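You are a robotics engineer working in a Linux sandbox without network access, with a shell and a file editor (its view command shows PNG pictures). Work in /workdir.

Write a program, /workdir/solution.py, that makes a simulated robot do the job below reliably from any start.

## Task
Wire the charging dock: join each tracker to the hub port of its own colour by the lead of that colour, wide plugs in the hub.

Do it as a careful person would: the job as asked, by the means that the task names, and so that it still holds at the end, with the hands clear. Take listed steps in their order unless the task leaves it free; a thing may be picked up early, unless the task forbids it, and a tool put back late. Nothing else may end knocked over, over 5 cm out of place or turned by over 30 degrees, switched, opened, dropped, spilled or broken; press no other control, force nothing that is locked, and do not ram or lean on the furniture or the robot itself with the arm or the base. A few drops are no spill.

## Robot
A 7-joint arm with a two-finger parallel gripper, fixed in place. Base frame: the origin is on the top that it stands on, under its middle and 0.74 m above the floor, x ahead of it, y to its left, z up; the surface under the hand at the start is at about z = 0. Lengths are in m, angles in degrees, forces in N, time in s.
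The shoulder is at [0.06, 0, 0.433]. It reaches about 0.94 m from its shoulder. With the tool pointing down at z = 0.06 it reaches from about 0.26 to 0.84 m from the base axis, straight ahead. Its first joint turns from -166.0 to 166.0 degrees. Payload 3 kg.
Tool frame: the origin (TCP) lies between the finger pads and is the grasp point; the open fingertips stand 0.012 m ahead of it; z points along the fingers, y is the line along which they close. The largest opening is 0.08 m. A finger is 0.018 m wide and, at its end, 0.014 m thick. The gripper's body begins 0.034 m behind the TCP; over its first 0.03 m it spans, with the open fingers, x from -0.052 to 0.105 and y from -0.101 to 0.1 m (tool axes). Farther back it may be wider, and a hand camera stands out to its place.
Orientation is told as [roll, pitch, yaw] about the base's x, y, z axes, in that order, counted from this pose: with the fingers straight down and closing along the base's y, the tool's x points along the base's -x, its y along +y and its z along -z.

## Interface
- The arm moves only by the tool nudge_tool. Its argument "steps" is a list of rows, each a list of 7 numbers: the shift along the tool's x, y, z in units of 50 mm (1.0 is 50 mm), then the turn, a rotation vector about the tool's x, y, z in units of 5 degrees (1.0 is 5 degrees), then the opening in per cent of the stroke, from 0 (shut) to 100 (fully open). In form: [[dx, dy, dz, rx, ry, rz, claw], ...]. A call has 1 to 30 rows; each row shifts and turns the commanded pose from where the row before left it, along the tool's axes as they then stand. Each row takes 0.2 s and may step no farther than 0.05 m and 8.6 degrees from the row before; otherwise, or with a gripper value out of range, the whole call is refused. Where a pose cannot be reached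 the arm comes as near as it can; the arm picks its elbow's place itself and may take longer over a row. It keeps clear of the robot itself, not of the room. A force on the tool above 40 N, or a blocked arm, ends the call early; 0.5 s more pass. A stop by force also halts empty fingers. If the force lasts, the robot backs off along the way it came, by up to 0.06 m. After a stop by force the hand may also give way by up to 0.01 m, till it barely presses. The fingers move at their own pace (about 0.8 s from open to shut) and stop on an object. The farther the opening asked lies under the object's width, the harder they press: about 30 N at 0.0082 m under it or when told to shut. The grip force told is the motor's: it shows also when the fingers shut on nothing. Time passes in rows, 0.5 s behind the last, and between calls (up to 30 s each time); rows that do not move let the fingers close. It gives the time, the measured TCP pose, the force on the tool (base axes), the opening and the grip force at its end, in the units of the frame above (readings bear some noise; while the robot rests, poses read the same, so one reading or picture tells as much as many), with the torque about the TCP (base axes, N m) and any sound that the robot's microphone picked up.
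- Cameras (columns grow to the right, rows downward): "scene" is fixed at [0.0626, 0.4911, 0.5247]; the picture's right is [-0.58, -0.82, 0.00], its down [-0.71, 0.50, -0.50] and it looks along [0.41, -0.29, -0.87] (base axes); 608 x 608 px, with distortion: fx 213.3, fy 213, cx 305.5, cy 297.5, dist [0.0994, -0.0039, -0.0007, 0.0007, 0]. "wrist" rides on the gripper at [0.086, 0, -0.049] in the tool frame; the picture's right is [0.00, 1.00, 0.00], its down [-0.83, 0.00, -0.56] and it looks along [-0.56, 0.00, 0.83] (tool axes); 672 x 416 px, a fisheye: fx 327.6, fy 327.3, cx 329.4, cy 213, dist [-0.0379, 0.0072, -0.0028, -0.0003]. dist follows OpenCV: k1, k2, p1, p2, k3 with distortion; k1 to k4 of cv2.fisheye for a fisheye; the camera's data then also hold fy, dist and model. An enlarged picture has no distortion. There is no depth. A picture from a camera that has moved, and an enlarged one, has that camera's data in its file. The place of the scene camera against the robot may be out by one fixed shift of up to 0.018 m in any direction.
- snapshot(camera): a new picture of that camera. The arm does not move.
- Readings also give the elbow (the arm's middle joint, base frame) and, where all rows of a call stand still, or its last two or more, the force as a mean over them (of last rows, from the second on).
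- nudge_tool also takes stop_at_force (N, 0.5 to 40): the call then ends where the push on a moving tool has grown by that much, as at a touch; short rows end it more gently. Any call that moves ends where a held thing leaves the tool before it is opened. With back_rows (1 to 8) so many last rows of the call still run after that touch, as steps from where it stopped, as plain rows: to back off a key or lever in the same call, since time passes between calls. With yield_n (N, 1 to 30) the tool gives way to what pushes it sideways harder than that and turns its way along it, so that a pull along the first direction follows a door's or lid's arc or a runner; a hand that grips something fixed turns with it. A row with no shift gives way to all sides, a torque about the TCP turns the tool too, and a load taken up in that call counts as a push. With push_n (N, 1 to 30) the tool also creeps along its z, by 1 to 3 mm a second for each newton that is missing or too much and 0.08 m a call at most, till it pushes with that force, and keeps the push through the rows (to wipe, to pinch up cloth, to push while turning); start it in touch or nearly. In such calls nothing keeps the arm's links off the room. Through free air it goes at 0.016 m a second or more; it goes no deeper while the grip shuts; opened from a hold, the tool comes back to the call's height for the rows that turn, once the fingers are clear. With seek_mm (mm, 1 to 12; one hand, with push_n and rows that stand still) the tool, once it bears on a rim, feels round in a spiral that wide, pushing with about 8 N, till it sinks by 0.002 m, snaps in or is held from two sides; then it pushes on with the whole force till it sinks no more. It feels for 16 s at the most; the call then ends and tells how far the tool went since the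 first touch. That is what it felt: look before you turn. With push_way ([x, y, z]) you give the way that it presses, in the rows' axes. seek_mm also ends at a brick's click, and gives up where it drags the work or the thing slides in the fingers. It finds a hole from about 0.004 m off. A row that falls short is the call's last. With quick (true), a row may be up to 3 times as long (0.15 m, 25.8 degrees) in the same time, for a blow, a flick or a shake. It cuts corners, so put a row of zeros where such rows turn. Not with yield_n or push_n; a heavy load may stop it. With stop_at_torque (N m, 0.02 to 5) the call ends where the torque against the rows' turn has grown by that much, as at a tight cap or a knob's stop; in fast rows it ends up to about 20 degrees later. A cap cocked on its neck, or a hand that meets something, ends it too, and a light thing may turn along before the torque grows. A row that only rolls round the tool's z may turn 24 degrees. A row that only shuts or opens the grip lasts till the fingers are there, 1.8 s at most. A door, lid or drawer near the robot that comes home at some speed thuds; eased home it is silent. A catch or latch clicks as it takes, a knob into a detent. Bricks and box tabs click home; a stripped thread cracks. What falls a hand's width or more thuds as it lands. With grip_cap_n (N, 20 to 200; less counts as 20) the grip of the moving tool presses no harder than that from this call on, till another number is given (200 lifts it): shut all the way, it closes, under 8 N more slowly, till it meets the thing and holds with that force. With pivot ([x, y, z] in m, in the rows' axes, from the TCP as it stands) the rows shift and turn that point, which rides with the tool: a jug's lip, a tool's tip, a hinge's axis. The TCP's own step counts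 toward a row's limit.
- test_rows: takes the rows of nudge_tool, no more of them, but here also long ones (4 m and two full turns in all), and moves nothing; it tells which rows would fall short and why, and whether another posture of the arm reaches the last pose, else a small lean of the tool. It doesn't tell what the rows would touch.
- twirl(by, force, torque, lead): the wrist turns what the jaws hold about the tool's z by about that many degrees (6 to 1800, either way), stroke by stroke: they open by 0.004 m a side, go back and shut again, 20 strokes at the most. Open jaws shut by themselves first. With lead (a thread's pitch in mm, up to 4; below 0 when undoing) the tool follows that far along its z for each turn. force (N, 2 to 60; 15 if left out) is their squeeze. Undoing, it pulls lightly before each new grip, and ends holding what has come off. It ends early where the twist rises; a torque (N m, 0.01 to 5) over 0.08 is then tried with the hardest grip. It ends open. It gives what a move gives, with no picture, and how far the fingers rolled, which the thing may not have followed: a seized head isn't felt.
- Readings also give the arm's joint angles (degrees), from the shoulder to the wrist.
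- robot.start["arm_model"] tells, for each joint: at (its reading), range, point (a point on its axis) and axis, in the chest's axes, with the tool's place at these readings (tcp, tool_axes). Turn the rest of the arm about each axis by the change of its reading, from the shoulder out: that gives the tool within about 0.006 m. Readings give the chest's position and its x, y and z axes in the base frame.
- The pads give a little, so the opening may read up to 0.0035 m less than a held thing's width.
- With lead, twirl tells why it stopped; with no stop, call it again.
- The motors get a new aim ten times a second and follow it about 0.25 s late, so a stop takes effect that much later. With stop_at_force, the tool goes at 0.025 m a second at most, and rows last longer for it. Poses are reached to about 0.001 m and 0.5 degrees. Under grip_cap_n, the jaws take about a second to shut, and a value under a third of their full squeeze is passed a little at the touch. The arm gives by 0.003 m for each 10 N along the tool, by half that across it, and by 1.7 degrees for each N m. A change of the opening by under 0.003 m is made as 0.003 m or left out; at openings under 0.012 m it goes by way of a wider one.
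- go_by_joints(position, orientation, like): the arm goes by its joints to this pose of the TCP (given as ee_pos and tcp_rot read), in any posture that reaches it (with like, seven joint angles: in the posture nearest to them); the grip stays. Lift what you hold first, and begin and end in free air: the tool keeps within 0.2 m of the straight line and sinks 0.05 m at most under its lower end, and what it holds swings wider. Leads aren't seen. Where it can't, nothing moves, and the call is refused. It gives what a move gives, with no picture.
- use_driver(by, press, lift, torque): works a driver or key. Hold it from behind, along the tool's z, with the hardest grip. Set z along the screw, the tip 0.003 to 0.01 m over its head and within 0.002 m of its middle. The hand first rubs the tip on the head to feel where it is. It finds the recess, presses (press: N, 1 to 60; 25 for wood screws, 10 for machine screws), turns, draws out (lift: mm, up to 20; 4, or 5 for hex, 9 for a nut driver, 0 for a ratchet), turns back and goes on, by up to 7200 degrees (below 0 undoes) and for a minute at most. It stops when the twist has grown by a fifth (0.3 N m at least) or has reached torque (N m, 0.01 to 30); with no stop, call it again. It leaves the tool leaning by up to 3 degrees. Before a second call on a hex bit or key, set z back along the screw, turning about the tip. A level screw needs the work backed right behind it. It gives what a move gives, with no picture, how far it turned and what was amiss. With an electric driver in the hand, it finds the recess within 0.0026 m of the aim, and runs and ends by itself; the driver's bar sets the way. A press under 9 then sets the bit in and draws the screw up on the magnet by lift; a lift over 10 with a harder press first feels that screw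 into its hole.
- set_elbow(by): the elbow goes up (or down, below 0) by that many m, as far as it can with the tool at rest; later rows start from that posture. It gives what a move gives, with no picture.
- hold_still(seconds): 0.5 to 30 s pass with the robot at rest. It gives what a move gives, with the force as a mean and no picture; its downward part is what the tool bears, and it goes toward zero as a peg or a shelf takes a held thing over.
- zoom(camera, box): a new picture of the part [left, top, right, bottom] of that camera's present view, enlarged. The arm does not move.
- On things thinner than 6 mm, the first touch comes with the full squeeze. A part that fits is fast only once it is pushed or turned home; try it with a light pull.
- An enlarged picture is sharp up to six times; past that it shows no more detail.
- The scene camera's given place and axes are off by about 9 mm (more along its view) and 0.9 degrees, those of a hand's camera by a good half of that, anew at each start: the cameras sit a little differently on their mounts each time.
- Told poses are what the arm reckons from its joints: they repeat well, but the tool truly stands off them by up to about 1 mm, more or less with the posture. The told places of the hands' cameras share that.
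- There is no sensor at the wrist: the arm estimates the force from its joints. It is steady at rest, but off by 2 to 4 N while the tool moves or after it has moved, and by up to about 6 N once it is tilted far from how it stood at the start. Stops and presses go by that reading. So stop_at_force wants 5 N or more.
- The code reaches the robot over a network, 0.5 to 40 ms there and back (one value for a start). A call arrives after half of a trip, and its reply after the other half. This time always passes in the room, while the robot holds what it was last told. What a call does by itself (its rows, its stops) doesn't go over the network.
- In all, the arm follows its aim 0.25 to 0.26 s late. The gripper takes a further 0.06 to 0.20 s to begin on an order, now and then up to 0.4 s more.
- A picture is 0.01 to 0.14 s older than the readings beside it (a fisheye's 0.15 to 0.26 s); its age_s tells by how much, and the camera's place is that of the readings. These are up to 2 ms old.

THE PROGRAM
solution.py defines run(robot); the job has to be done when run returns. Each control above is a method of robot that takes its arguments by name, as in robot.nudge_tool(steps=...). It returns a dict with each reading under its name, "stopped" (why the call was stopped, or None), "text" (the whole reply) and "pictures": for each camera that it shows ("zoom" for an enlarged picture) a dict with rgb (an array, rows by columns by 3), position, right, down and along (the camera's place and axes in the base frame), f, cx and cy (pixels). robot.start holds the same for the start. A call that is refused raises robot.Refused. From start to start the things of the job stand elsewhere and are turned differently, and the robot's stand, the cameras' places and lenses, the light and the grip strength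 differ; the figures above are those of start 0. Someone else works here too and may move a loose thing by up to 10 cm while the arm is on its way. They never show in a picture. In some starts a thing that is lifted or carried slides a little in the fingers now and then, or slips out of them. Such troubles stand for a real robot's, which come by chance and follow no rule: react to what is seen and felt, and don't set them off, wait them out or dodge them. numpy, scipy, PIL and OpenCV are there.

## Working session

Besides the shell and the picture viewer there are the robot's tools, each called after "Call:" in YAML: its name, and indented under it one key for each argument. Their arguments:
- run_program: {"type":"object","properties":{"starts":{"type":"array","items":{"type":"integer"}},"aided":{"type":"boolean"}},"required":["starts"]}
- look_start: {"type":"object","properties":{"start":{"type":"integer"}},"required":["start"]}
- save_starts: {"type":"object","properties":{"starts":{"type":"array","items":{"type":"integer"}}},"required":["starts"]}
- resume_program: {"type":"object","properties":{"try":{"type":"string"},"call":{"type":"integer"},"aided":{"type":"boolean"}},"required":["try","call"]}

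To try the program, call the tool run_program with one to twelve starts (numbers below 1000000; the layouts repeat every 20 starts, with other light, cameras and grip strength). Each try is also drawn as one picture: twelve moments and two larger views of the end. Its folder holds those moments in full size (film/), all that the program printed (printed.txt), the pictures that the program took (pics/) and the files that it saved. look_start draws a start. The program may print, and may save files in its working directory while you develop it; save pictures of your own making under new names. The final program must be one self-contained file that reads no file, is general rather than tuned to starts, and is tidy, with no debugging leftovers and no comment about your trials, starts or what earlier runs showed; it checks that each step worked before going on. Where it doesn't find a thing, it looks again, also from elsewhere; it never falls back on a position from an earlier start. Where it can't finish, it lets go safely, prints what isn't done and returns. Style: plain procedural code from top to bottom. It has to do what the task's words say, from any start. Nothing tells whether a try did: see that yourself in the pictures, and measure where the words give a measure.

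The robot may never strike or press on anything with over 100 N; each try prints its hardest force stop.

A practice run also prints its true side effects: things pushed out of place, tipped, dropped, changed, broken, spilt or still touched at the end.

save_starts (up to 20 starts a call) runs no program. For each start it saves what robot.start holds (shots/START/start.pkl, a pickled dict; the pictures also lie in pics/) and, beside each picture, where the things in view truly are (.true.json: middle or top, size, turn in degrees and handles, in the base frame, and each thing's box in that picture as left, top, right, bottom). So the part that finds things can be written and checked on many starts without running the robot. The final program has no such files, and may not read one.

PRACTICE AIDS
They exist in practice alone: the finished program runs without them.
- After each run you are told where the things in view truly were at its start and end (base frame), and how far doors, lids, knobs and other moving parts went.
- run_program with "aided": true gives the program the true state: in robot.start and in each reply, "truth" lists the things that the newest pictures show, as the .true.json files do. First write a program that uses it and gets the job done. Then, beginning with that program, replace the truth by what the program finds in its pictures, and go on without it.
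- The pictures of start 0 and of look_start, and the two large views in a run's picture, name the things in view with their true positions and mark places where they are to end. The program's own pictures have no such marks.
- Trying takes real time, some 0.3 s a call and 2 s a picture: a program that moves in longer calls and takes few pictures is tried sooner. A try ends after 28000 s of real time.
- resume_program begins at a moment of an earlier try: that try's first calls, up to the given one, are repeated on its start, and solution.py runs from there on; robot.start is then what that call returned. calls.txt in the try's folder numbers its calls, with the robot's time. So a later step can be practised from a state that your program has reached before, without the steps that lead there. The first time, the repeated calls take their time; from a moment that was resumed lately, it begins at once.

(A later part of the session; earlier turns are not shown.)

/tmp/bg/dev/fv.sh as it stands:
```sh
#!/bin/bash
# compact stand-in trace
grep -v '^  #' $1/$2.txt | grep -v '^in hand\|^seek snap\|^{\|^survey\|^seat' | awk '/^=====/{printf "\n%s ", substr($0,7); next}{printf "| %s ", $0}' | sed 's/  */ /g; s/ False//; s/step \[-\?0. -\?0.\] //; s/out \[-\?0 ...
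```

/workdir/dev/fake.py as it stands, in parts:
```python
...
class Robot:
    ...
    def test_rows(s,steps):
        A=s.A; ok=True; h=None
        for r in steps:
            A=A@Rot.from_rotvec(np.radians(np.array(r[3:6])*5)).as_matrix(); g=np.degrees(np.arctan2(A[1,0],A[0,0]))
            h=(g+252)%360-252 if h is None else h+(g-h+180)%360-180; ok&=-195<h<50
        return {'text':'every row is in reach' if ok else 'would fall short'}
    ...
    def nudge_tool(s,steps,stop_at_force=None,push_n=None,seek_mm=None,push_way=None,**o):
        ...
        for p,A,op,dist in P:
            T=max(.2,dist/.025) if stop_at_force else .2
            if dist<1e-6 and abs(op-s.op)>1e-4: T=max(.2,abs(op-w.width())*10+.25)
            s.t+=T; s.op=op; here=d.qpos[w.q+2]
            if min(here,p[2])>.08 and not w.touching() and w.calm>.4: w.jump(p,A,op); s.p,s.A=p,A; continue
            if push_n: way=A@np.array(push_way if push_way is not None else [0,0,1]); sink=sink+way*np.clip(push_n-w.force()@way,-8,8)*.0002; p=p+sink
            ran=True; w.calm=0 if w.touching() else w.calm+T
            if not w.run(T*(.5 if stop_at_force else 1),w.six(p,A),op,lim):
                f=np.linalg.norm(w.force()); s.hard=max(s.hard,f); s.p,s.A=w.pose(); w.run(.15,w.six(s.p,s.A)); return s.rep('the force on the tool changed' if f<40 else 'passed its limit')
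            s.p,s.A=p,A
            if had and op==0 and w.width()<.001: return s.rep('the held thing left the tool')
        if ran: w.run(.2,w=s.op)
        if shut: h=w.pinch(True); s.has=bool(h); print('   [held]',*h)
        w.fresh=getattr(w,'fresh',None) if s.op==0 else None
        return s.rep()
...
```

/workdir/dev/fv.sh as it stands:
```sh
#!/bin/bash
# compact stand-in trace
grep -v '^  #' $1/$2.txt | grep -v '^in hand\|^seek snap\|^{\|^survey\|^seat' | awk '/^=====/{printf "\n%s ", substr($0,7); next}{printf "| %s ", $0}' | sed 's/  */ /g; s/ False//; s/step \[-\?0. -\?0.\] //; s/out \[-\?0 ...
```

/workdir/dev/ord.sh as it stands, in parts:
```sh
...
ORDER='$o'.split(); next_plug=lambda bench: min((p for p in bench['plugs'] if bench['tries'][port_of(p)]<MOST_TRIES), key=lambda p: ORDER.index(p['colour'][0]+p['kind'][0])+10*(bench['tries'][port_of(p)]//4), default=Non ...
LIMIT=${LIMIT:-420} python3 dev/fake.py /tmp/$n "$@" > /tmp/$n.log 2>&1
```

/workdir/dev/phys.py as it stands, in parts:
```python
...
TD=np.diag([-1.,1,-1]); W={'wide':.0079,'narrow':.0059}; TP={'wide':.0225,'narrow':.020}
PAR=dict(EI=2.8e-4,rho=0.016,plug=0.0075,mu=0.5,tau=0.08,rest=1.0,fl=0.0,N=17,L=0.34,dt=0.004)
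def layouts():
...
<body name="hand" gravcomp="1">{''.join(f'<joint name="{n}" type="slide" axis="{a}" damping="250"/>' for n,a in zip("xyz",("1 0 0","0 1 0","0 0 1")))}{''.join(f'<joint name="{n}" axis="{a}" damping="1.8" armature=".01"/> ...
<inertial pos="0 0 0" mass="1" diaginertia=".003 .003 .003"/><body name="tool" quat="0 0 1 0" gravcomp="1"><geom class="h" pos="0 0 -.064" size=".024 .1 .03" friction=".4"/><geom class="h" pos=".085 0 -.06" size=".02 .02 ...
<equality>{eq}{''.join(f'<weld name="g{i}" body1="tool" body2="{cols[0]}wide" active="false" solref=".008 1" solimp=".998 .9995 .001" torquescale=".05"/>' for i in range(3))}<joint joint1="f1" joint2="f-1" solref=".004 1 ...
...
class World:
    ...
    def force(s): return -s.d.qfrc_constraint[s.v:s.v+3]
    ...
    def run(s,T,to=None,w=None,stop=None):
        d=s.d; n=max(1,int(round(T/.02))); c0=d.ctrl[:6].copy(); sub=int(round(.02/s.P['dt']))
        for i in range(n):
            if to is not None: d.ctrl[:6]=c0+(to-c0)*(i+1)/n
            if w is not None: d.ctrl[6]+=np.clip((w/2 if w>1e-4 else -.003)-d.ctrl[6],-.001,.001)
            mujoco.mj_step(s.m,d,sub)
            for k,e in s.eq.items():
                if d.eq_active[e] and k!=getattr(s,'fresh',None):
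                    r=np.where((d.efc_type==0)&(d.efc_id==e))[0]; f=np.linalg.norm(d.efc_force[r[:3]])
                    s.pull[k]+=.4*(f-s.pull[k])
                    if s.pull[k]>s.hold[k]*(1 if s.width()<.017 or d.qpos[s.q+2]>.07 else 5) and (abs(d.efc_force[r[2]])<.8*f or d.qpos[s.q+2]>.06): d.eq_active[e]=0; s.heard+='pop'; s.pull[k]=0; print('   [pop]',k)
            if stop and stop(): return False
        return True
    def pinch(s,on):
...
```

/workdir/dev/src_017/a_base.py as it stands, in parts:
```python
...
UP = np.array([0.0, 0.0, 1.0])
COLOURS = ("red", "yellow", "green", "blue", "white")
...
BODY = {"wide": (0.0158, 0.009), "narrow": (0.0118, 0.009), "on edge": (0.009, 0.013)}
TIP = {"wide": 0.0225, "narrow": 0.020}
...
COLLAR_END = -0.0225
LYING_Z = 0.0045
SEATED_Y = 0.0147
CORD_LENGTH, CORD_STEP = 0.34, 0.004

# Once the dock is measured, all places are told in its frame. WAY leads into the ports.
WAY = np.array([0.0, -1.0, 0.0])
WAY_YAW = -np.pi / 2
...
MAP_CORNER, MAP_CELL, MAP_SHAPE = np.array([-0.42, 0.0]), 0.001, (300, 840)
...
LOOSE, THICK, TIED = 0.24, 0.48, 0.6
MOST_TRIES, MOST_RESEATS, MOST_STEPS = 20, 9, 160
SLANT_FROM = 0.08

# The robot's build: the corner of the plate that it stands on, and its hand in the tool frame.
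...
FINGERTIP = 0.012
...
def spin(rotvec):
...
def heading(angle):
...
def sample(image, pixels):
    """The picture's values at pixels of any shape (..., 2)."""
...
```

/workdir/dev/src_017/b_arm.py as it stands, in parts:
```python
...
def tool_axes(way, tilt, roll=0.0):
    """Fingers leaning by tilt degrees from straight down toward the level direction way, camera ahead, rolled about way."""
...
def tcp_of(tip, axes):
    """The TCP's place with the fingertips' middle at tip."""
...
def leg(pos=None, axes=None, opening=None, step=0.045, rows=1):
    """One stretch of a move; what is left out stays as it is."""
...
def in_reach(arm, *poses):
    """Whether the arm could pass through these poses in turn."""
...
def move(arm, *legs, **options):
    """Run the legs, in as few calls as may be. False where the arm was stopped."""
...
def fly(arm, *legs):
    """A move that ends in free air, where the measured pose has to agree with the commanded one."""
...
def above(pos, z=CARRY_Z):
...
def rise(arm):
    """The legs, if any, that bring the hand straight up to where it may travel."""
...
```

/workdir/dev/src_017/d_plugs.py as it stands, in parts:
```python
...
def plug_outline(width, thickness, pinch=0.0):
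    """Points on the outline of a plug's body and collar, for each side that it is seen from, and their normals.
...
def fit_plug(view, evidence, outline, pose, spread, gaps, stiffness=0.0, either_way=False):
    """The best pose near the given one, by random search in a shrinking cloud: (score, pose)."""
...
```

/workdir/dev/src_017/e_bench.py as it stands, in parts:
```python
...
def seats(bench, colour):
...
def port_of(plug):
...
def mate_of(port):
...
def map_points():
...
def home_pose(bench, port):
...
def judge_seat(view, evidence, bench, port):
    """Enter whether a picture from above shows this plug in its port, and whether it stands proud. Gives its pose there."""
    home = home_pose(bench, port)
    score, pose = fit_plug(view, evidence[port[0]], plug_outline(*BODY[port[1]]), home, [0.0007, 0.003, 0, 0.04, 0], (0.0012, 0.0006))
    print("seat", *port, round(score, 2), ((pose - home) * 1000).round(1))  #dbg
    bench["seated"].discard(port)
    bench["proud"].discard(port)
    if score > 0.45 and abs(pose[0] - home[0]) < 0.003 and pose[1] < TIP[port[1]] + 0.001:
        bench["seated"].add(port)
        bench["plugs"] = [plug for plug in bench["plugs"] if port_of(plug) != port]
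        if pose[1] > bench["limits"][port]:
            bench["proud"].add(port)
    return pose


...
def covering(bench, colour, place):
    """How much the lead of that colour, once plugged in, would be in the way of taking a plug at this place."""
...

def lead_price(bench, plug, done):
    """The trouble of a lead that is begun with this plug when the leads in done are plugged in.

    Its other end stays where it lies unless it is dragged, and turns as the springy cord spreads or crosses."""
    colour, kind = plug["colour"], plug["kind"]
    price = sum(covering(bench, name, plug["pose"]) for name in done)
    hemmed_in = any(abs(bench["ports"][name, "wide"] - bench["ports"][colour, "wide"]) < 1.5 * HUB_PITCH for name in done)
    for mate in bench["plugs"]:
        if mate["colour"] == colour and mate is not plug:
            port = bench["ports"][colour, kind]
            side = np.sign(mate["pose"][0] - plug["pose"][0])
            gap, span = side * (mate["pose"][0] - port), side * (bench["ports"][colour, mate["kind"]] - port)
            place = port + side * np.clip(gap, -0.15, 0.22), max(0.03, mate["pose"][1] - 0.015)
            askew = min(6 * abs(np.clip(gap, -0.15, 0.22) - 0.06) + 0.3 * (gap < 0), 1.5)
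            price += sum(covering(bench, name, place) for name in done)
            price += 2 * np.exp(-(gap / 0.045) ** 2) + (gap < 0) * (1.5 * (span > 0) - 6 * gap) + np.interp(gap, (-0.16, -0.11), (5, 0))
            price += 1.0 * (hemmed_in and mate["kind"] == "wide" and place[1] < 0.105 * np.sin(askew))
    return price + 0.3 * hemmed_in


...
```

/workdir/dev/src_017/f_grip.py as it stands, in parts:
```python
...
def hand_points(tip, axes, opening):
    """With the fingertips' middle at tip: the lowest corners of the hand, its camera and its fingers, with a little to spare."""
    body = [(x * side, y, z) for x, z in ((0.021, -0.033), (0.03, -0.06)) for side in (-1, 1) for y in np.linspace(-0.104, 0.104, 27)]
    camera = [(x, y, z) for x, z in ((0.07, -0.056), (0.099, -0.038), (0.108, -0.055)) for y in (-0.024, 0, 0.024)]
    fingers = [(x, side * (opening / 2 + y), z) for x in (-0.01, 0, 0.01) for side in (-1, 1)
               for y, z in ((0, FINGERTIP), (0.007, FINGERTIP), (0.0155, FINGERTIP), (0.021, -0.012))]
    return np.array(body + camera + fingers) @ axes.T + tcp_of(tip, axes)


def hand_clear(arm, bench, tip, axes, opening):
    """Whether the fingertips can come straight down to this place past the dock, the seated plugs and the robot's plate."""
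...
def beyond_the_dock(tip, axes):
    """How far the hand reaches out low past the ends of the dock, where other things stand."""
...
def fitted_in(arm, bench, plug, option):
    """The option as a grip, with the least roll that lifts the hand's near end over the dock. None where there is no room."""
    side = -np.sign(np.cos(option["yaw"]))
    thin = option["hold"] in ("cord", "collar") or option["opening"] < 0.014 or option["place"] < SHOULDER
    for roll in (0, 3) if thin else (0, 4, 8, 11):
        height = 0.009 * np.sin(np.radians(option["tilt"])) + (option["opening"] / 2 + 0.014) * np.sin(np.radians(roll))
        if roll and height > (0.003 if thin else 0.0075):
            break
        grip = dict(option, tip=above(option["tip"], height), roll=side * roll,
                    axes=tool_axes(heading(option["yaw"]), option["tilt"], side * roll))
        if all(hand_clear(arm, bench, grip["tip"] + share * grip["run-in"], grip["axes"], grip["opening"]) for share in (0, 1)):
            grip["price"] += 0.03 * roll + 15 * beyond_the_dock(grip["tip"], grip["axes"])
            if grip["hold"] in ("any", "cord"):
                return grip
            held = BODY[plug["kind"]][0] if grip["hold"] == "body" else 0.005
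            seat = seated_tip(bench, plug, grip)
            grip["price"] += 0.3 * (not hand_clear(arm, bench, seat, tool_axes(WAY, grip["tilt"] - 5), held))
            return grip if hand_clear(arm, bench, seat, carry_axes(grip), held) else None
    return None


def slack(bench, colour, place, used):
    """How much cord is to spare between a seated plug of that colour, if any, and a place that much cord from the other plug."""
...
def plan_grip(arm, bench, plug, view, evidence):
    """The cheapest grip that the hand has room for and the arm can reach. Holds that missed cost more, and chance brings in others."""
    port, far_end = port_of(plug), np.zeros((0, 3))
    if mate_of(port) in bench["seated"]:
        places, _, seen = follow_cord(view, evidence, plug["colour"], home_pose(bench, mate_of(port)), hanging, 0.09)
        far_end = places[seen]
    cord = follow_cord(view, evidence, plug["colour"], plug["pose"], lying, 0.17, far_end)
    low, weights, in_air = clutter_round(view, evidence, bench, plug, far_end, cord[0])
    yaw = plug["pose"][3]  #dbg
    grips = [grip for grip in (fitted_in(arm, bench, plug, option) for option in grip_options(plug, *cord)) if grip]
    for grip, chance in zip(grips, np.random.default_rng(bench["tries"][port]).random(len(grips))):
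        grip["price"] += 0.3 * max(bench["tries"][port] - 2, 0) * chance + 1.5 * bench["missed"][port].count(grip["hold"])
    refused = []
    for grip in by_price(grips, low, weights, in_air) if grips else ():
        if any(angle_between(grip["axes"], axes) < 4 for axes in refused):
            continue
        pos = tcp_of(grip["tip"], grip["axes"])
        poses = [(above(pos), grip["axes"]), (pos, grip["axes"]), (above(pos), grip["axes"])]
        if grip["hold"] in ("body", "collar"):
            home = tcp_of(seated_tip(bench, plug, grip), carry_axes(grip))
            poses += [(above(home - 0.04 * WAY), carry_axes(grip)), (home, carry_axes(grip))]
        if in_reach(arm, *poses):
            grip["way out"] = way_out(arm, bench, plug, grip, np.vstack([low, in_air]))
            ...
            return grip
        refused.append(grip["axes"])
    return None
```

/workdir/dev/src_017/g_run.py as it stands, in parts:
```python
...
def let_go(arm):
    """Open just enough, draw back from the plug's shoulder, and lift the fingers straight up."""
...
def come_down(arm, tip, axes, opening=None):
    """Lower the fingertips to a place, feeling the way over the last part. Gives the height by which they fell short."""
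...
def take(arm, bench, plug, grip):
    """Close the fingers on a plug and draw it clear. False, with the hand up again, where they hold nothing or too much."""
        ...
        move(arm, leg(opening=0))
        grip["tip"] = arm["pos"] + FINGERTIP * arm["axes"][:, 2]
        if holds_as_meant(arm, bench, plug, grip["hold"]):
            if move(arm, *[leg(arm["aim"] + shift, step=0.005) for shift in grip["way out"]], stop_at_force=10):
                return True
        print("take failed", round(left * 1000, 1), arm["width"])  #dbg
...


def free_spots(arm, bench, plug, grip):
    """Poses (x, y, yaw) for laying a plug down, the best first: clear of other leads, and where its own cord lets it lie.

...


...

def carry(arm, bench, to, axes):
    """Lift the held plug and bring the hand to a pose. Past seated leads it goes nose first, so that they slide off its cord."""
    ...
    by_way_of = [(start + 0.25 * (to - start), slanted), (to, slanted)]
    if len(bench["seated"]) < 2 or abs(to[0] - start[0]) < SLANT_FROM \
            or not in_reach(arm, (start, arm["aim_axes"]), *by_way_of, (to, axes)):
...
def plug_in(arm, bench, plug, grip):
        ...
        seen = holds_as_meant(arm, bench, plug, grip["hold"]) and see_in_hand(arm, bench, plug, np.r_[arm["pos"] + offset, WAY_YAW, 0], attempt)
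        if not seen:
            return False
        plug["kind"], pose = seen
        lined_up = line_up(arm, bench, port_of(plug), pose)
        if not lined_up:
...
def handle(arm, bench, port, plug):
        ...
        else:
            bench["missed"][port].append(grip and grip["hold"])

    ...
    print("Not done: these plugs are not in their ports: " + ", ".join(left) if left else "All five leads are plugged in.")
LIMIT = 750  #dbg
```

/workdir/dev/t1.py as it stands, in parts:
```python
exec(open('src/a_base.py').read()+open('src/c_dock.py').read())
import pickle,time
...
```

```bash
cd /workdir; python3 - <<'E'
import re
def sub(f,a,b,n=1):
    s=open(f).read(); assert s.count(a)==n,(f,a,s.count(a)); open(f,'w').write(s.replace(a,b))
# constants
sub('src/a_base.py','CORD_LENGTH, CORD_STEP = 0.34, 0.004\n','CORD_LENGTH, CORD_STEP = 0.34, 0.004\nCORD_ROOT_Y, TAUT = 0.04, 0.348\n')
sub('src/a_base.py','MOST_STEPS = 20, 9, 160\nSLANT_FROM = 0.08\n','MOST_STEPS = 20, 9, 160\n')
sub('src/g_run.py','< SLANT_FROM','< 0.08')
# order
s=open('src/e_bench.py').read(); i=s.index('def lead_price')
s=s[:i]+'''def first_end_price(bench, plug):
    """The trouble of beginning a lead with this plug: its mate should not come to lie under the port, nor far across it."""
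    price = 3 * plug["on edge"]
    for mate in bench["plugs"]:
        if port_of(mate) == mate_of(port_of(plug)):
            port, side = bench["ports"][port_of(plug)], np.sign(mate["pose"][0] - plug["pose"][0])
            gap, span = side * (mate["pose"][0] - port), side * (bench["ports"][port_of(mate)] - port)
            price += 2 * np.exp(-(gap / 0.045) ** 2) + (gap < 0) * (1.5 * (span > 0) - 6 * gap) + np.interp(gap, (-0.16, -0.11), (5, 0))
    near = np.linalg.norm(map_points()[::2, ::2] - plug["pose"][:3], axis=-1) < 0.018
    return price + sum(layer[::2, ::2][near].sum() for name, layer in bench["map"].items() if name != plug["colour"]) / 40


def next_plug(bench):
    """Lead by lead from the hub outward, since finished leads crowd the bench before the hub. A plug that gives trouble waits."""
    left = [plug for plug in bench["plugs"] if bench["tries"][port_of(plug)] < MOST_TRIES]

    def rank(plug):
        middle = np.mean([other["pose"][0] for other in left if other["colour"] == plug["colour"]])
        return (bench["tries"][port_of(plug)] // 5 + (plug["score"] < 0.5), -len(seats(bench, plug["colour"])),
                abs(middle), first_end_price(bench, plug))

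    return min(left, key=rank, default=None)
'''
open('src/e_bench.py','w').write(s)
# askew seats
sub('src/e_bench.py','''    """Enter whether a picture from above shows this plug in its port, and whether it stands proud. Gives its pose there."""
    home = home_pose(bench, port)
    score, pose = fit_plug(view, evidence[port[0]], plug_outline(*BODY[port[1]]), home, [0.0007, 0.003, 0, 0.04, 0], (0.0012, 0.0006))
    print("seat", *port, round(score, 2), ((pose - home) * 1000).round(1))  #dbg
    bench["seated"].discard(port)
    bench["proud"].discard(port)
    if score > 0.45 and abs(pose[0] - home[0]) < 0.003 and pose[1] < TIP[port[1]] + 0.001:
        bench["seated"].add(port)
        bench["plugs"] = [plug for plug in bench["plugs"] if port_of(plug) != port]
        if pose[1] > bench["limits"][port]:
            bench["proud"].add(port)
    return pose
''','''    """Enter whether a picture from above shows this plug in its port, and whether it stands proud or askew. Gives its pose."""
    home, fits = home_pose(bench, port), []
    for turn in (0, -0.2, 0.2):
        score, pose = fit_plug(view, evidence[port[0]], plug_outline(*BODY[port[1]]), home + (-SEATED_Y * turn, 0, 0, turn, 0),
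                               [0.0007, 0.003, 0, 0.04, 0], (0.0012, 0.0006))
        fits.append((score - abs(turn) / 2, pose))
    score, pose = max(fits, key=lambda fit: fit[0])
    askew = pose[3] - WAY_YAW
    print("seat", *port, round(score, 2), ((pose - home) * 1000).round(1))  #dbg
    bench["seated"].discard(port)
    bench["proud"].discard(port)
    if score > 0.45 and abs(pose[0] + pose[1] * askew - home[0]) < 0.003 and pose[1] < TIP[port[1]] + 0.001:
        bench["seated"].add(port)
        bench["plugs"] = [plug for plug in bench["plugs"] if port_of(plug) != port]
        if pose[1] > bench["limits"][port] or abs(askew) > 0.12 + 0.06 * bench["reseated"][port]:
            bench["proud"].add(port)
    return pose
''')
# hand
sub('src/f_grip.py','''    body = [(x * side, y, z) for x, z in ((0.021, -0.033), (0.03, -0.06)) for side in (-1, 1) for y in np.linspace(-0.104, 0.104, 27)]
''','''    body = [(x * side, y, z) for x, z in ((0.007, -0.033), (0.021, -0.033), (0.0255, -0.047), (0.03, -0.06))
            for side in (-1, 1) for y in np.linspace(-0.104, 0.104, 27)]
''')
sub('src/f_grip.py','''grip["price"] += 0.03 * roll + 15 * beyond_the_dock(grip["tip"], grip["axes"])''','''grip["price"] += 0.03 * roll + 15 * beyond_the_dock(grip["tip"], grip["axes"]) + 60 * max(grip["tip"][1] - 0.235, 0)''')
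# on edge in take
sub('src/g_run.py','''        grip["tip"] = arm["pos"] + FINGERTIP * arm["axes"][:, 2]
''','''        grip["tip"] = arm["pos"] + FINGERTIP * arm["axes"][:, 2]
        if grip["hold"] in ("body", "any") and abs(arm["width"] - 0.0084) < 0.0006:
            plug["on edge"], grip["hold"] = True, "any"
''')
s=open('src/g_run.py').read(); i=s.index('def free_spots'); j=s.index('def carry(')
s=s[:i]+'''def crowding(bench, colour, places):
    """How much the other leads and plugs would be in the way of a plug of that colour at each of these places."""
    crowd = cv2.blur(np.max([layer * (0.4 if name == colour else 1) for name, layer in bench["map"].items()], 0), (46, 56))
    return [30 * sample(crowd, (np.array([[x, y + 0.005]]) - MAP_CORNER) / MAP_CELL)[0]
            + sum(covering(bench, name, (x, y)) for name in COLOURS if len(seats(bench, name)) == 2)
            + sum(3 * np.exp(-(np.linalg.norm(other["pose"][:2] - (x, y)) / 0.035) ** 2) for other in bench["plugs"])
            for x, y in places]


def free_spots(arm, bench, plug, grip):
    """Poses (x, y, yaw) for laying a plug down, the best first: clear of other leads, and where its own cord lets it lie.

    On the side of its mate to which the cord curls, a plug comes to lie flat; far out on the other side it rolls over."""
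    colour, side = plug["colour"], bench["curl"] * (1 if plug["kind"] == "wide" else -1)
    ends = seats(bench, colour) + [other["pose"][0] for other in bench["plugs"] if other["colour"] == colour]
    end = ends[0] if ends else arm["pos"][0] - 0.06 * side
    twisted = plug["on edge"] or grip["hold"] in ("body", "collar")
    used = max(grip["cord"], 0.03)
    chance = np.random.default_rng(bench["tries"][port_of(plug)])
    places = [(x, y) for x in np.arange(-0.26, 0.24, 0.015) for y in (0.06, 0.08, 0.10, 0.12, 0.145, 0.17) if -0.13 < side * (x - end) < 0.22]
    spots = []
    for (x, y), price in zip(places, crowding(bench, colour, places)):
        gap = side * (x - end)
        price += 0.6 * chance.random() + 6 * np.hypot(x - arm["pos"][0], y - arm["pos"][1]) + 3 * abs(x - bench["ports"][port_of(plug)]) \\
            + 3 * np.exp(-(gap / 0.04) ** 2) + np.interp(gap, (-0.13, 0.05), (1 + 7 * twisted, 0))
        splay = np.arctan2(x - end - 0.06 * side, 0.13)
        for turn in np.arange(-3, 4) * 0.3:
            behind = np.array([x, y, 0]) + (COLLAR_END - used) * heading(WAY_YAW + turn)
            if behind[1] < 0.24 and slack(bench, colour, behind, used) > 0:
                spots.append((price + abs(turn - splay) + 0.5 * abs(turn), x, y, WAY_YAW + turn))
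    return [spot[1:] for spot in sorted(spots)]


def cord_root(bench, plug):
    """The place on the bench under the point where the cord leaves this plug's seated mate."""
    return np.array([bench["ports"][mate_of(port_of(plug))], CORD_ROOT_Y, 0.0])


def straight_spots(arm, bench, plug):
    """Poses (x, y, yaw) for laying a plug down with its cord running straight from its seated mate, the best first."""
    rays = [(TAUT - 0.01 - short, yaw) for short in (0, 0.03, 0.06, 0.09) for yaw in np.radians(np.r_[16:41:4, 140:165:4])]
    places = [(cord_root(bench, plug) + length * heading(yaw))[:2] for length, yaw in rays]
    spots = [(price - 30 * length + 2 * abs(x - arm["pos"][0]), x, y, yaw)
             for (x, y), (length, yaw), price in zip(places, rays, crowding(bench, plug["colour"], places))
             if -0.27 < x < 0.23 and 0.12 < y < 0.2]
    return [spot[1:] for spot in sorted(spots)]


def draw_taut(arm, bench, plug, tip, axes):
    """Draw the cord of the held plug straight, past the place at tip where it is to lie. Gives a place that the cord allows."""
    way = heading(plug["pose"][3])
    taut = above(tcp_of(tip, axes) + cord_root(bench, plug) + TAUT * way - plug["pose"][:3])
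    fly(arm, *rise(arm), leg(taut - 0.1 * way, axes, step=0.03))
    move(arm, leg(taut, step=0.004), stop_at_force=5)
    print("taut", round((taut - arm["pos"]) @ way * 1000), arm["reply"]["stopped"], arm["reply"]["force"])  #dbg
    return tip - way * max(0.0, (tcp_of(tip, axes) - arm["pos"]) @ way + 0.01)


def put_down(arm, bench, plug, grip):
    """Lay the held plug on a free part of the bench. One that dangles by its cord is turned only once it is there.

    A kink in the cord can keep a plug rolled over, so for such a plug the cord is drawn straight first."""
    height = max(grip["tip"][2] - plug["pose"][2] + LYING_Z, 0)
    askew = plug["pose"][3] - grip["yaw"]
    if grip["hold"] == "cord":
        reach = spin(-grip["yaw"] * UP) @ (plug["pose"][:3] - grip["tip"])
    else:
        askew = np.pi * round(askew / np.pi)
        reach = -grip["place"] * heading(askew)
    kinked = mate_of(port_of(plug)) in bench["seated"] and grip["hold"] != "cord" and (plug["on edge"] or bench["tries"][port_of(plug)] > 3)
    straight = straight_spots(arm, bench, plug) if kinked else []
    tip, axes = above(arm["aim"] + FINGERTIP * arm["aim_axes"][:, 2], height), arm["aim_axes"]
    refused = set()
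    for x, y, yaw in straight + free_spots(arm, bench, plug, grip):
        to = above(np.array([x, y, 0]) - spin((yaw - askew) * UP) @ reach, height)
        to_axes = tool_axes(heading(yaw - askew), grip["tilt"], grip["roll"] * (grip["hold"] != "body"))
        if yaw in refused or not hand_clear(arm, bench, to, to_axes, 0.022):
            continue
        if in_reach(arm, (above(arm["aim"]), arm["aim_axes"]), (above(to), to_axes), (tcp_of(to, to_axes), to_axes)):
            plug = dict(plug, pose=np.array([x, y, LYING_Z, yaw, 0]))
            tip, axes = draw_taut(arm, bench, plug, to, to_axes) if (x, y, yaw) in straight else to, to_axes
            break
        refused.add(yaw)
    print("put down", (plug["pose"][:2] * 1000).round(), round((np.degrees(plug["pose"][3]) + 270) % 360 - 180))  #dbg
    if grip["hold"] == "cord":
        fly(arm, *rise(arm), leg(above(tip), step=0.02))
    come_down(arm, tip, axes)
    let_go(arm)
    bench["plugs"].append(plug)


'''+s[j:]
s=s.replace("rays = [(TAUT","lines = [(TAUT").replace("for length, yaw in rays]","for length, yaw in lines]").replace("zip(places, rays, crowding","zip(places, lines, crowding")
open('src/g_run.py','w').write(s)
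sub('src/g_run.py','''        if not seen:
            return False
''','''        if not seen:
            plug["on edge"] = True
            return False
''')
# plasticity in the stand-in
sub('dev/phys.py','''            mujoco.mj_step(s.m,d,sub)
''','''            mujoco.mj_step(s.m,d,sub)
            if s.P['yld']:
                if not hasattr(s,'J'): s.J=s.m.jnt_qposadr[s.m.jnt_type==1][:,None]+np.array([1,2,3,0])
                q,r=d.qpos[s.J],s.m.qpos_spring[s.J]; over=np.abs((q*r).sum(1))<np.cos(s.P['yld']/2)
                if over.any():
                    R=Rot.from_quat(r[over]); v=(R.inv()*Rot.from_quat(q[over])).as_rotvec(); n_=np.linalg.norm(v,axis=1,keepdims=True)
                    s.m.qpos_spring[s.J[over]]=(R*Rot.from_rotvec(v*(1-s.P['yld']/n_))).as_quat()
''')
sub('dev/phys.py',"dt=0.004)","dt=0.004,yld=float(os.environ.get('YLD',.32)))")
sub('dev/fake.py',"ok&=-195<h<50","ok&=-215<h<65")
E
grep -n "covering\|lead_price" src/*.py; dev/mk.sh; (dev/ord.sh p1 '' $(seq 0 19) &) ; sleep 420; cat /tmp/p1.log
```

```text
src/e_bench.py:178:def covering(bench, colour, place):
src/g_run.py:55:            + sum(covering(bench, name, (x, y)) for name in COLOURS if len(seats(bench, name)) == 2)
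1464 solution.py
0 OK   ops 11 pops 0 t 251 hard 0 cpu 207
1 OK   ops 13 pops 0 t 289 hard 0 cpu 237
```

```bash
cd /workdir; sleep 500; cat /tmp/p1.log; grep -l taut /tmp/p1/*.txt; for s in 2 3 4; do dev/fv.sh /tmp/p1 $s 250; done
```

```text
0 OK   ops 11 pops 0 t 251 hard 0 cpu 207
1 OK   ops 13 pops 0 t 289 hard 0 cpu 237
2 OK   ops 12 pops 0 t 271 hard 12 cpu 237
3 OK   ops 18 pops 0 t 366 hard 15 cpu 307
4 OK   ops 12 pops 0 t 272 hard 0 cpu 249
5 OK   ops 10 pops 0 t 236 hard 0 cpu 192
/tmp/p1/3.txt

0 green narrow 1.0 [-74.9 93.1] -35 -0.52 | grip body at 0 tilt 25 open 18 price 0.05 | [held] greennarrow 
1 green wide 1.0 [-42.8 49.7] 52 0.28 | grip body at 0 tilt 14 roll -8 open 22 price 0.24 | [held] greenwide 
2 red wide 1.0 [138.6 165.3] 3 0.44 | grip collar at -23 tilt 7 open 22 run-in 47 price 2.49 | [held] redwide 
3 red narrow 1.0 [-57.5 112.7] -62 -0.47 | grip body at 0 tilt 14 open 18 price 0.00 | [held] rednarrow 
4 yellow wide 1.0 [149. 56.9] -11 0.44 | grip collar at -23 tilt 7 open 12 run-in -2 price 0.50 | [held] yellowwide 
5 yellow narrow 0.99 [88.2 88. ] 66 -0.43 | grip body at 0 tilt 25 roll -8 open 18 price 1.91 | take failed 4.7 
6 yellow narrow 0.99 [90.2 91.4] 73 -0.49 | grip body at 0 tilt 14 roll -8 open 18 run-in 20 price 2.50 | [held] yellownarrow 
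7 blue wide 1.0 [-125.9 58.2] 2 0.44 | grip body at 0 tilt 14 open 22 price 0.00 | [held] bluewide 
8 blue narrow 0.99 [-181.1 21.6] -48 -0.5 | grip body at -5 tilt 14 turn 10 roll 11 open 22 price 0.75 | [held] bluenarrow 
9 white wide 0.79 [-229.2 104. ] 1 0.34 | grip collar at -23 tilt 7 open 12 run-in -2 out [-1. 34.] price 0.50 | [held] whitewide 
10 white narrow 0.74 [-216.1 121.2] -69 0.03 | grip body at 0 tilt 25 open 18 run-in 31 price 1.67 | [held] whitenarrow | put down [-170. 80.] -34 
11 white narrow 0.86 [-160.3 87.1] -40 -0.33 | grip body at 0 tilt 25 open 18 price 0.05 | [held] whitenarrow | All five leads are plugged in. 


0 green narrow 1.0 [-81.9 43. ] 2 -0.5 | grip body at 0 tilt 25 open 18 price 0.05 | [held] greennarrow 
1 green wide 1.0 [-37.5 42.3] 52 0.3 | grip body at 0 tilt 14 roll -11 open 22 price 0.33 | [held] greenwide 
2 yellow narrow 1.0 [29.5 19.3] 3 -0.43 | grip body at 0 tilt 14 open 18 price 0.00 | [held] yellownarrow 
3 yellow wide 1.0 [96.6 28.6] -36 0.41 | grip body at 0 tilt 14 roll 8 open 22 price 0.24 | [held] yellowwide 
4 blue wide 1.0 [-138.6 70.6] -16 0.45 | grip body at 0 tilt 25 open 22 price 0.05 | [held] bluewide 
5 blue narrow 0.99 [-211. 19.5] -44 -0.49 | grip body at 1 tilt 35 turn 30 open 32 price 1.40 | take failed 13.3 
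6 blue narrow 0.99 [-212.4 19.3] -45 -0.49 | grip body at 1 tilt 35 turn 30 roll 4 open 32 price 3.26 | take failed 11.5 
7 blue narrow 0.99 [-212.5 19.3] -45 -0.4 | grip cord at -64 tilt 20 turn 4 open 12 out [41. 43.] price 4.49 | [held] blue13 | put down [-20. 120.] 0 
8 blue narrow 0.75 [-14.2 116.7] 5 0.08 | grip body at 0 tilt 25 turn -10 open 22 price 0.36 | [held] bluenarrow | take failed 0.0 0.0131 
9 blue narrow 0.76 [-13.1 111.3] -1 -0.01 | grip collar at -24 tilt 7 turn -8 open 15 run-in -2 price 0.78 | [held] bluenarrow | taut 0 None [-0.3561097672082022, 0.19138179597451976, 0.19739168087161174] | put down [-240. 199.] -118 
10 red narrow 0.77 [152.3 59.5] -23 -0.26 | grip body at 0 tilt 25 open 18 run-in 11 price 0.58 | [held] rednarrow 
11 red wide 0.77 [187.7 34.1] 4 0.48 | grip cord at -32 tilt 7 turn 4 open 12 out [-5. 60.] price 3.91 | [held] red1 | put down [220. 120.] 17 
12 red wide 1.0 [222.3 117.8] 30 0.44 | grip collar at -23 tilt 7 open 12 run-in -1 price 0.50 | [held] redwide 
13 white wide 0.82 [-226.6 64.7] 21 0.24 | grip cord at -20 tilt 7 open 12 out [-22. 56.] price 3.67 | [held] white0 | put down [-170. 60.] 34 
14 white wide 0.92 [-169.3 62.5] 29 0.43 | grip collar at -23 tilt 7 open 12 run-in -2 price 0.50 | [held] whitewide 
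15 white narrow 0.84 [-205.5 42.9] -56 -0.07 | grip body at 1 tilt 35 turn 30 open 32 price 1.40 | [held] whitenarrow | take failed 2.5 0.0159 
16 white narrow 0.88 [-207.2 43. ] -52 -0.19 | grip body at 1 tilt 35 turn 20 roll 4 open 27 price 2.43 | [held] whitenarrow 
17 blue narrow 1.0 [-216.2 189.7] -108 -0.49 | grip body at 0 tilt 14 open 18 price 0.31 | [held] bluenarrow | All five leads are plugged in. 


0 green narrow 1.0 [-83.1 127.9] -25 -0.41 | grip body at 0 tilt 25 open 18 price 0.65 | [held] greennarrow 
1 green wide 1.0 [-40.2 88. ] 63 0.28 | grip body at 0 tilt 25 roll -4 open 22 price 0.17 | [held] greenwide 
2 yellow narrow 1.0 [30.6 37.9] 12 -0.44 | grip body at 0 tilt 14 open 18 price 0.00 | [held] yellownarrow 
3 yellow wide 1.0 [101.8 56.6] -51 0.44 | grip body at 0 tilt 14 roll 8 open 22 price 0.24 | [held] yellowwide 
4 blue wide 1.0 [-99.8 41.9] 5 0.33 | grip body at 0 tilt 14 open 22 price 0.00 | [held] bluewide 
5 blue narrow 1.0 [-160.4 19.2] -2 -0.42 | grip body at 0 tilt 14 open 18 price 0.00 | [held] bluenarrow 
6 red narrow 0.91 [136. 63.7] -19 -0.46 | grip body at 0 tilt 25 open 18 price 0.05 | [held] rednarrow 
7 red wide 1.0 [203. 38.5] 15 0.44 | grip collar at -23 tilt 7 open 12 run-in -1 out [-11. 43.] price 0.80 | [held] redwide 
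8 white wide 0.93 [-234.6 20. ] -8 0.35 | grip cord at -64 tilt 7 open 12 out [ 8. 60.] price 4.39 | [held] white2 | put down [-170. 60.] 17 
9 white wide 0.82 [-217.3 63.5] -17 0.31 | grip cord at -40 tilt 7 turn 9 open 12 out [18. 57.] price 3.97 | [held] white2 | put down [-80. 170.] 34 
10 white wide 0.89 [-73.5 186.2] 34 0.29 | grip collar at -23 tilt 7 open 12 run-in -2 price 0.63 | [held] whitewide 
11 white narrow 0.91 [-195.9 110.3] -72 -0.24 | grip body at 0 tilt 25 open 18 run-in 31 price 2.01 | [held] whitenarrow | All five leads are plugged in. 
```

```bash
cd /workdir; grep -A12 "===== 5 blue narrow" /tmp/p1/3.txt | cut -c1-200; cat > /tmp/dbg1.py <<'E'
import sys; sys.path.insert(0,'dev')
import glob,numpy as np
exec(''.join(open(f).read() for f in sorted(glob.glob('src/[a-z]_*.py'))))
np.set_printoptions(suppress=True,precision=4,linewidth=160)
yaw=WAY_YAW+np.radians(-44+30); A=tool_axes(heading(yaw),35); tip=np.array([-0.2115,0.0185,0.0052])
P=hand_points(tip,A,0.032); near=np.abs(P[:,0]+0.262)<0.006; print(P[near])
E
python3 /tmp/dbg1.py
```

```text
===== 5 blue narrow 0.99 [-211.    19.5] -44 False -0.49
grip body at 1 tilt 35 turn 30 roll 0 open 32 run-in 0 out [0. 0.] price 1.40 refused 0
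  #57 117 [-210.5   24.9   57. ] [-0. 35. 76.] F [-0. -0. -0.] w 32.8  
  #58 118 [-210.5   24.8   28.3] [-0. 35. 76.] F [ 0.  0. -1.] w 32.8  the force on the tool changed
take failed 13.3
  #59 120 [-210.5   24.8   89.8] [-0. 35. 76.] F [-0. -0. -0.] w 32.8  
  #60 121 [-193.6  135.7  132. ] [-0. 22. 90.] F [-0. -0. -0.] w 32.8  
===== 6 blue narrow 0.99 [-212.4   19.3] -45 False -0.49
grip body at 1 tilt 35 turn 30 roll 4 open 32 run-in 0 out [0. 0.] price 3.26 refused 0
  #61 124 [-212.4   25.    57. ] [-5. 35. 72.] F [-0. -0. -0.] w 32.8  
  #62 126 [-212.5   24.9   28.6] [-5. 35. 72.] F [ 0. -0. -1.] w 32.8  the force on the tool changed
take failed 11.5
  #63 127 [-212.5   24.8   89.9] [-5. 35. 72.] F [-0. -0. -0.] w 32.8  
[[-0.2582  0.0627  0.038 ]
 [-0.266   0.0646  0.038 ]
 [-0.261   0.0515  0.0461]
 [-0.2632  0.0757  0.03  ]
 [-0.2638  0.0404  0.0541]
 [-0.2604  0.0871  0.0389]
 [-0.2627  0.0446  0.0682]
 [-0.2577  0.0979  0.047 ]
 [-0.2654  0.0998  0.047 ]
 [-0.2618  0.0483  0.0814]]
```

```bash
cd /workdir; python3 - <<'E'
s=open('dev/fake.py').read()
s=s.replace("f=np.linalg.norm(w.force()); s.hard","print('   [touch]',*{(w.m.body(w.m.geom_bodyid[c.geom[0]]).name,w.m.body(w.m.geom_bodyid[c.geom[1]]).name,tuple((c.pos*1000).round().tolist())) for c in d.contact if set(c.geom)&w.hg}); f=np.linalg.norm(w.force()); s.hard")
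open('dev/fake.py','w').write(s)
E
LIMIT=125 python3 dev/fake.py /tmp/q 3; grep touch /tmp/q/3.txt; cat /tmp/p1.log
```

```text
3 FAIL rw rn bn ww wn  ops 7 pops 0 t 129 hard 15 cpu 261
   [touch] ('world', 'tool', (-196.0, -9.0, 100.0)) ('world', 'tool', (-227.0, -1.0, 100.0))
   [touch] ('world', 'tool', (-228.0, -1.0, 100.0))
0 OK   ops 11 pops 0 t 251 hard 0 cpu 207
1 OK   ops 13 pops 0 t 289 hard 0 cpu 237
2 OK   ops 12 pops 0 t 271 hard 12 cpu 237
3 OK   ops 18 pops 0 t 366 hard 15 cpu 307
4 OK   ops 12 pops 0 t 272 hard 0 cpu 249
5 OK   ops 10 pops 0 t 236 hard 0 cpu 192
7 OK   ops 11 pops 0 t 249 hard 12 cpu 372
6 OK   ops 23 pops 0 t 391 hard 18 cpu 459
```

```bash
cd /workdir; python3 - <<'E'
def sub(f,a,b,n=1):
    s=open(f).read(); assert s.count(a)==n,(f,a,s.count(a)); open(f,'w').write(s.replace(a,b))
sub('src/f_grip.py','''        grip["price"] += 0.3 * max(bench["tries"][port] - 2, 0) * chance + 1.5 * bench["missed"][port].count(grip["hold"])
''','''        grip["price"] += 0.3 * max(bench["tries"][port] - 2, 0) * chance
        grip["price"] += sum(1 + (old["tilt"] == grip["tilt"]) for old in bench["missed"][port] if old and old["hold"] == grip["hold"])
''')
sub('src/g_run.py','bench["missed"][port].append(grip and grip["hold"])','bench["missed"][port].append(grip)')
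sub('src/g_run.py','LIMIT = 750','LIMIT = 700')
sub('dev/phys.py','pos=".085 0 -.06" size=".02 .022 .018"','pos=".092 0 -.060" size=".016 .022 .012" euler="0 -34 0"')
E
dev/mk.sh
```

```text
1465 solution.py
```

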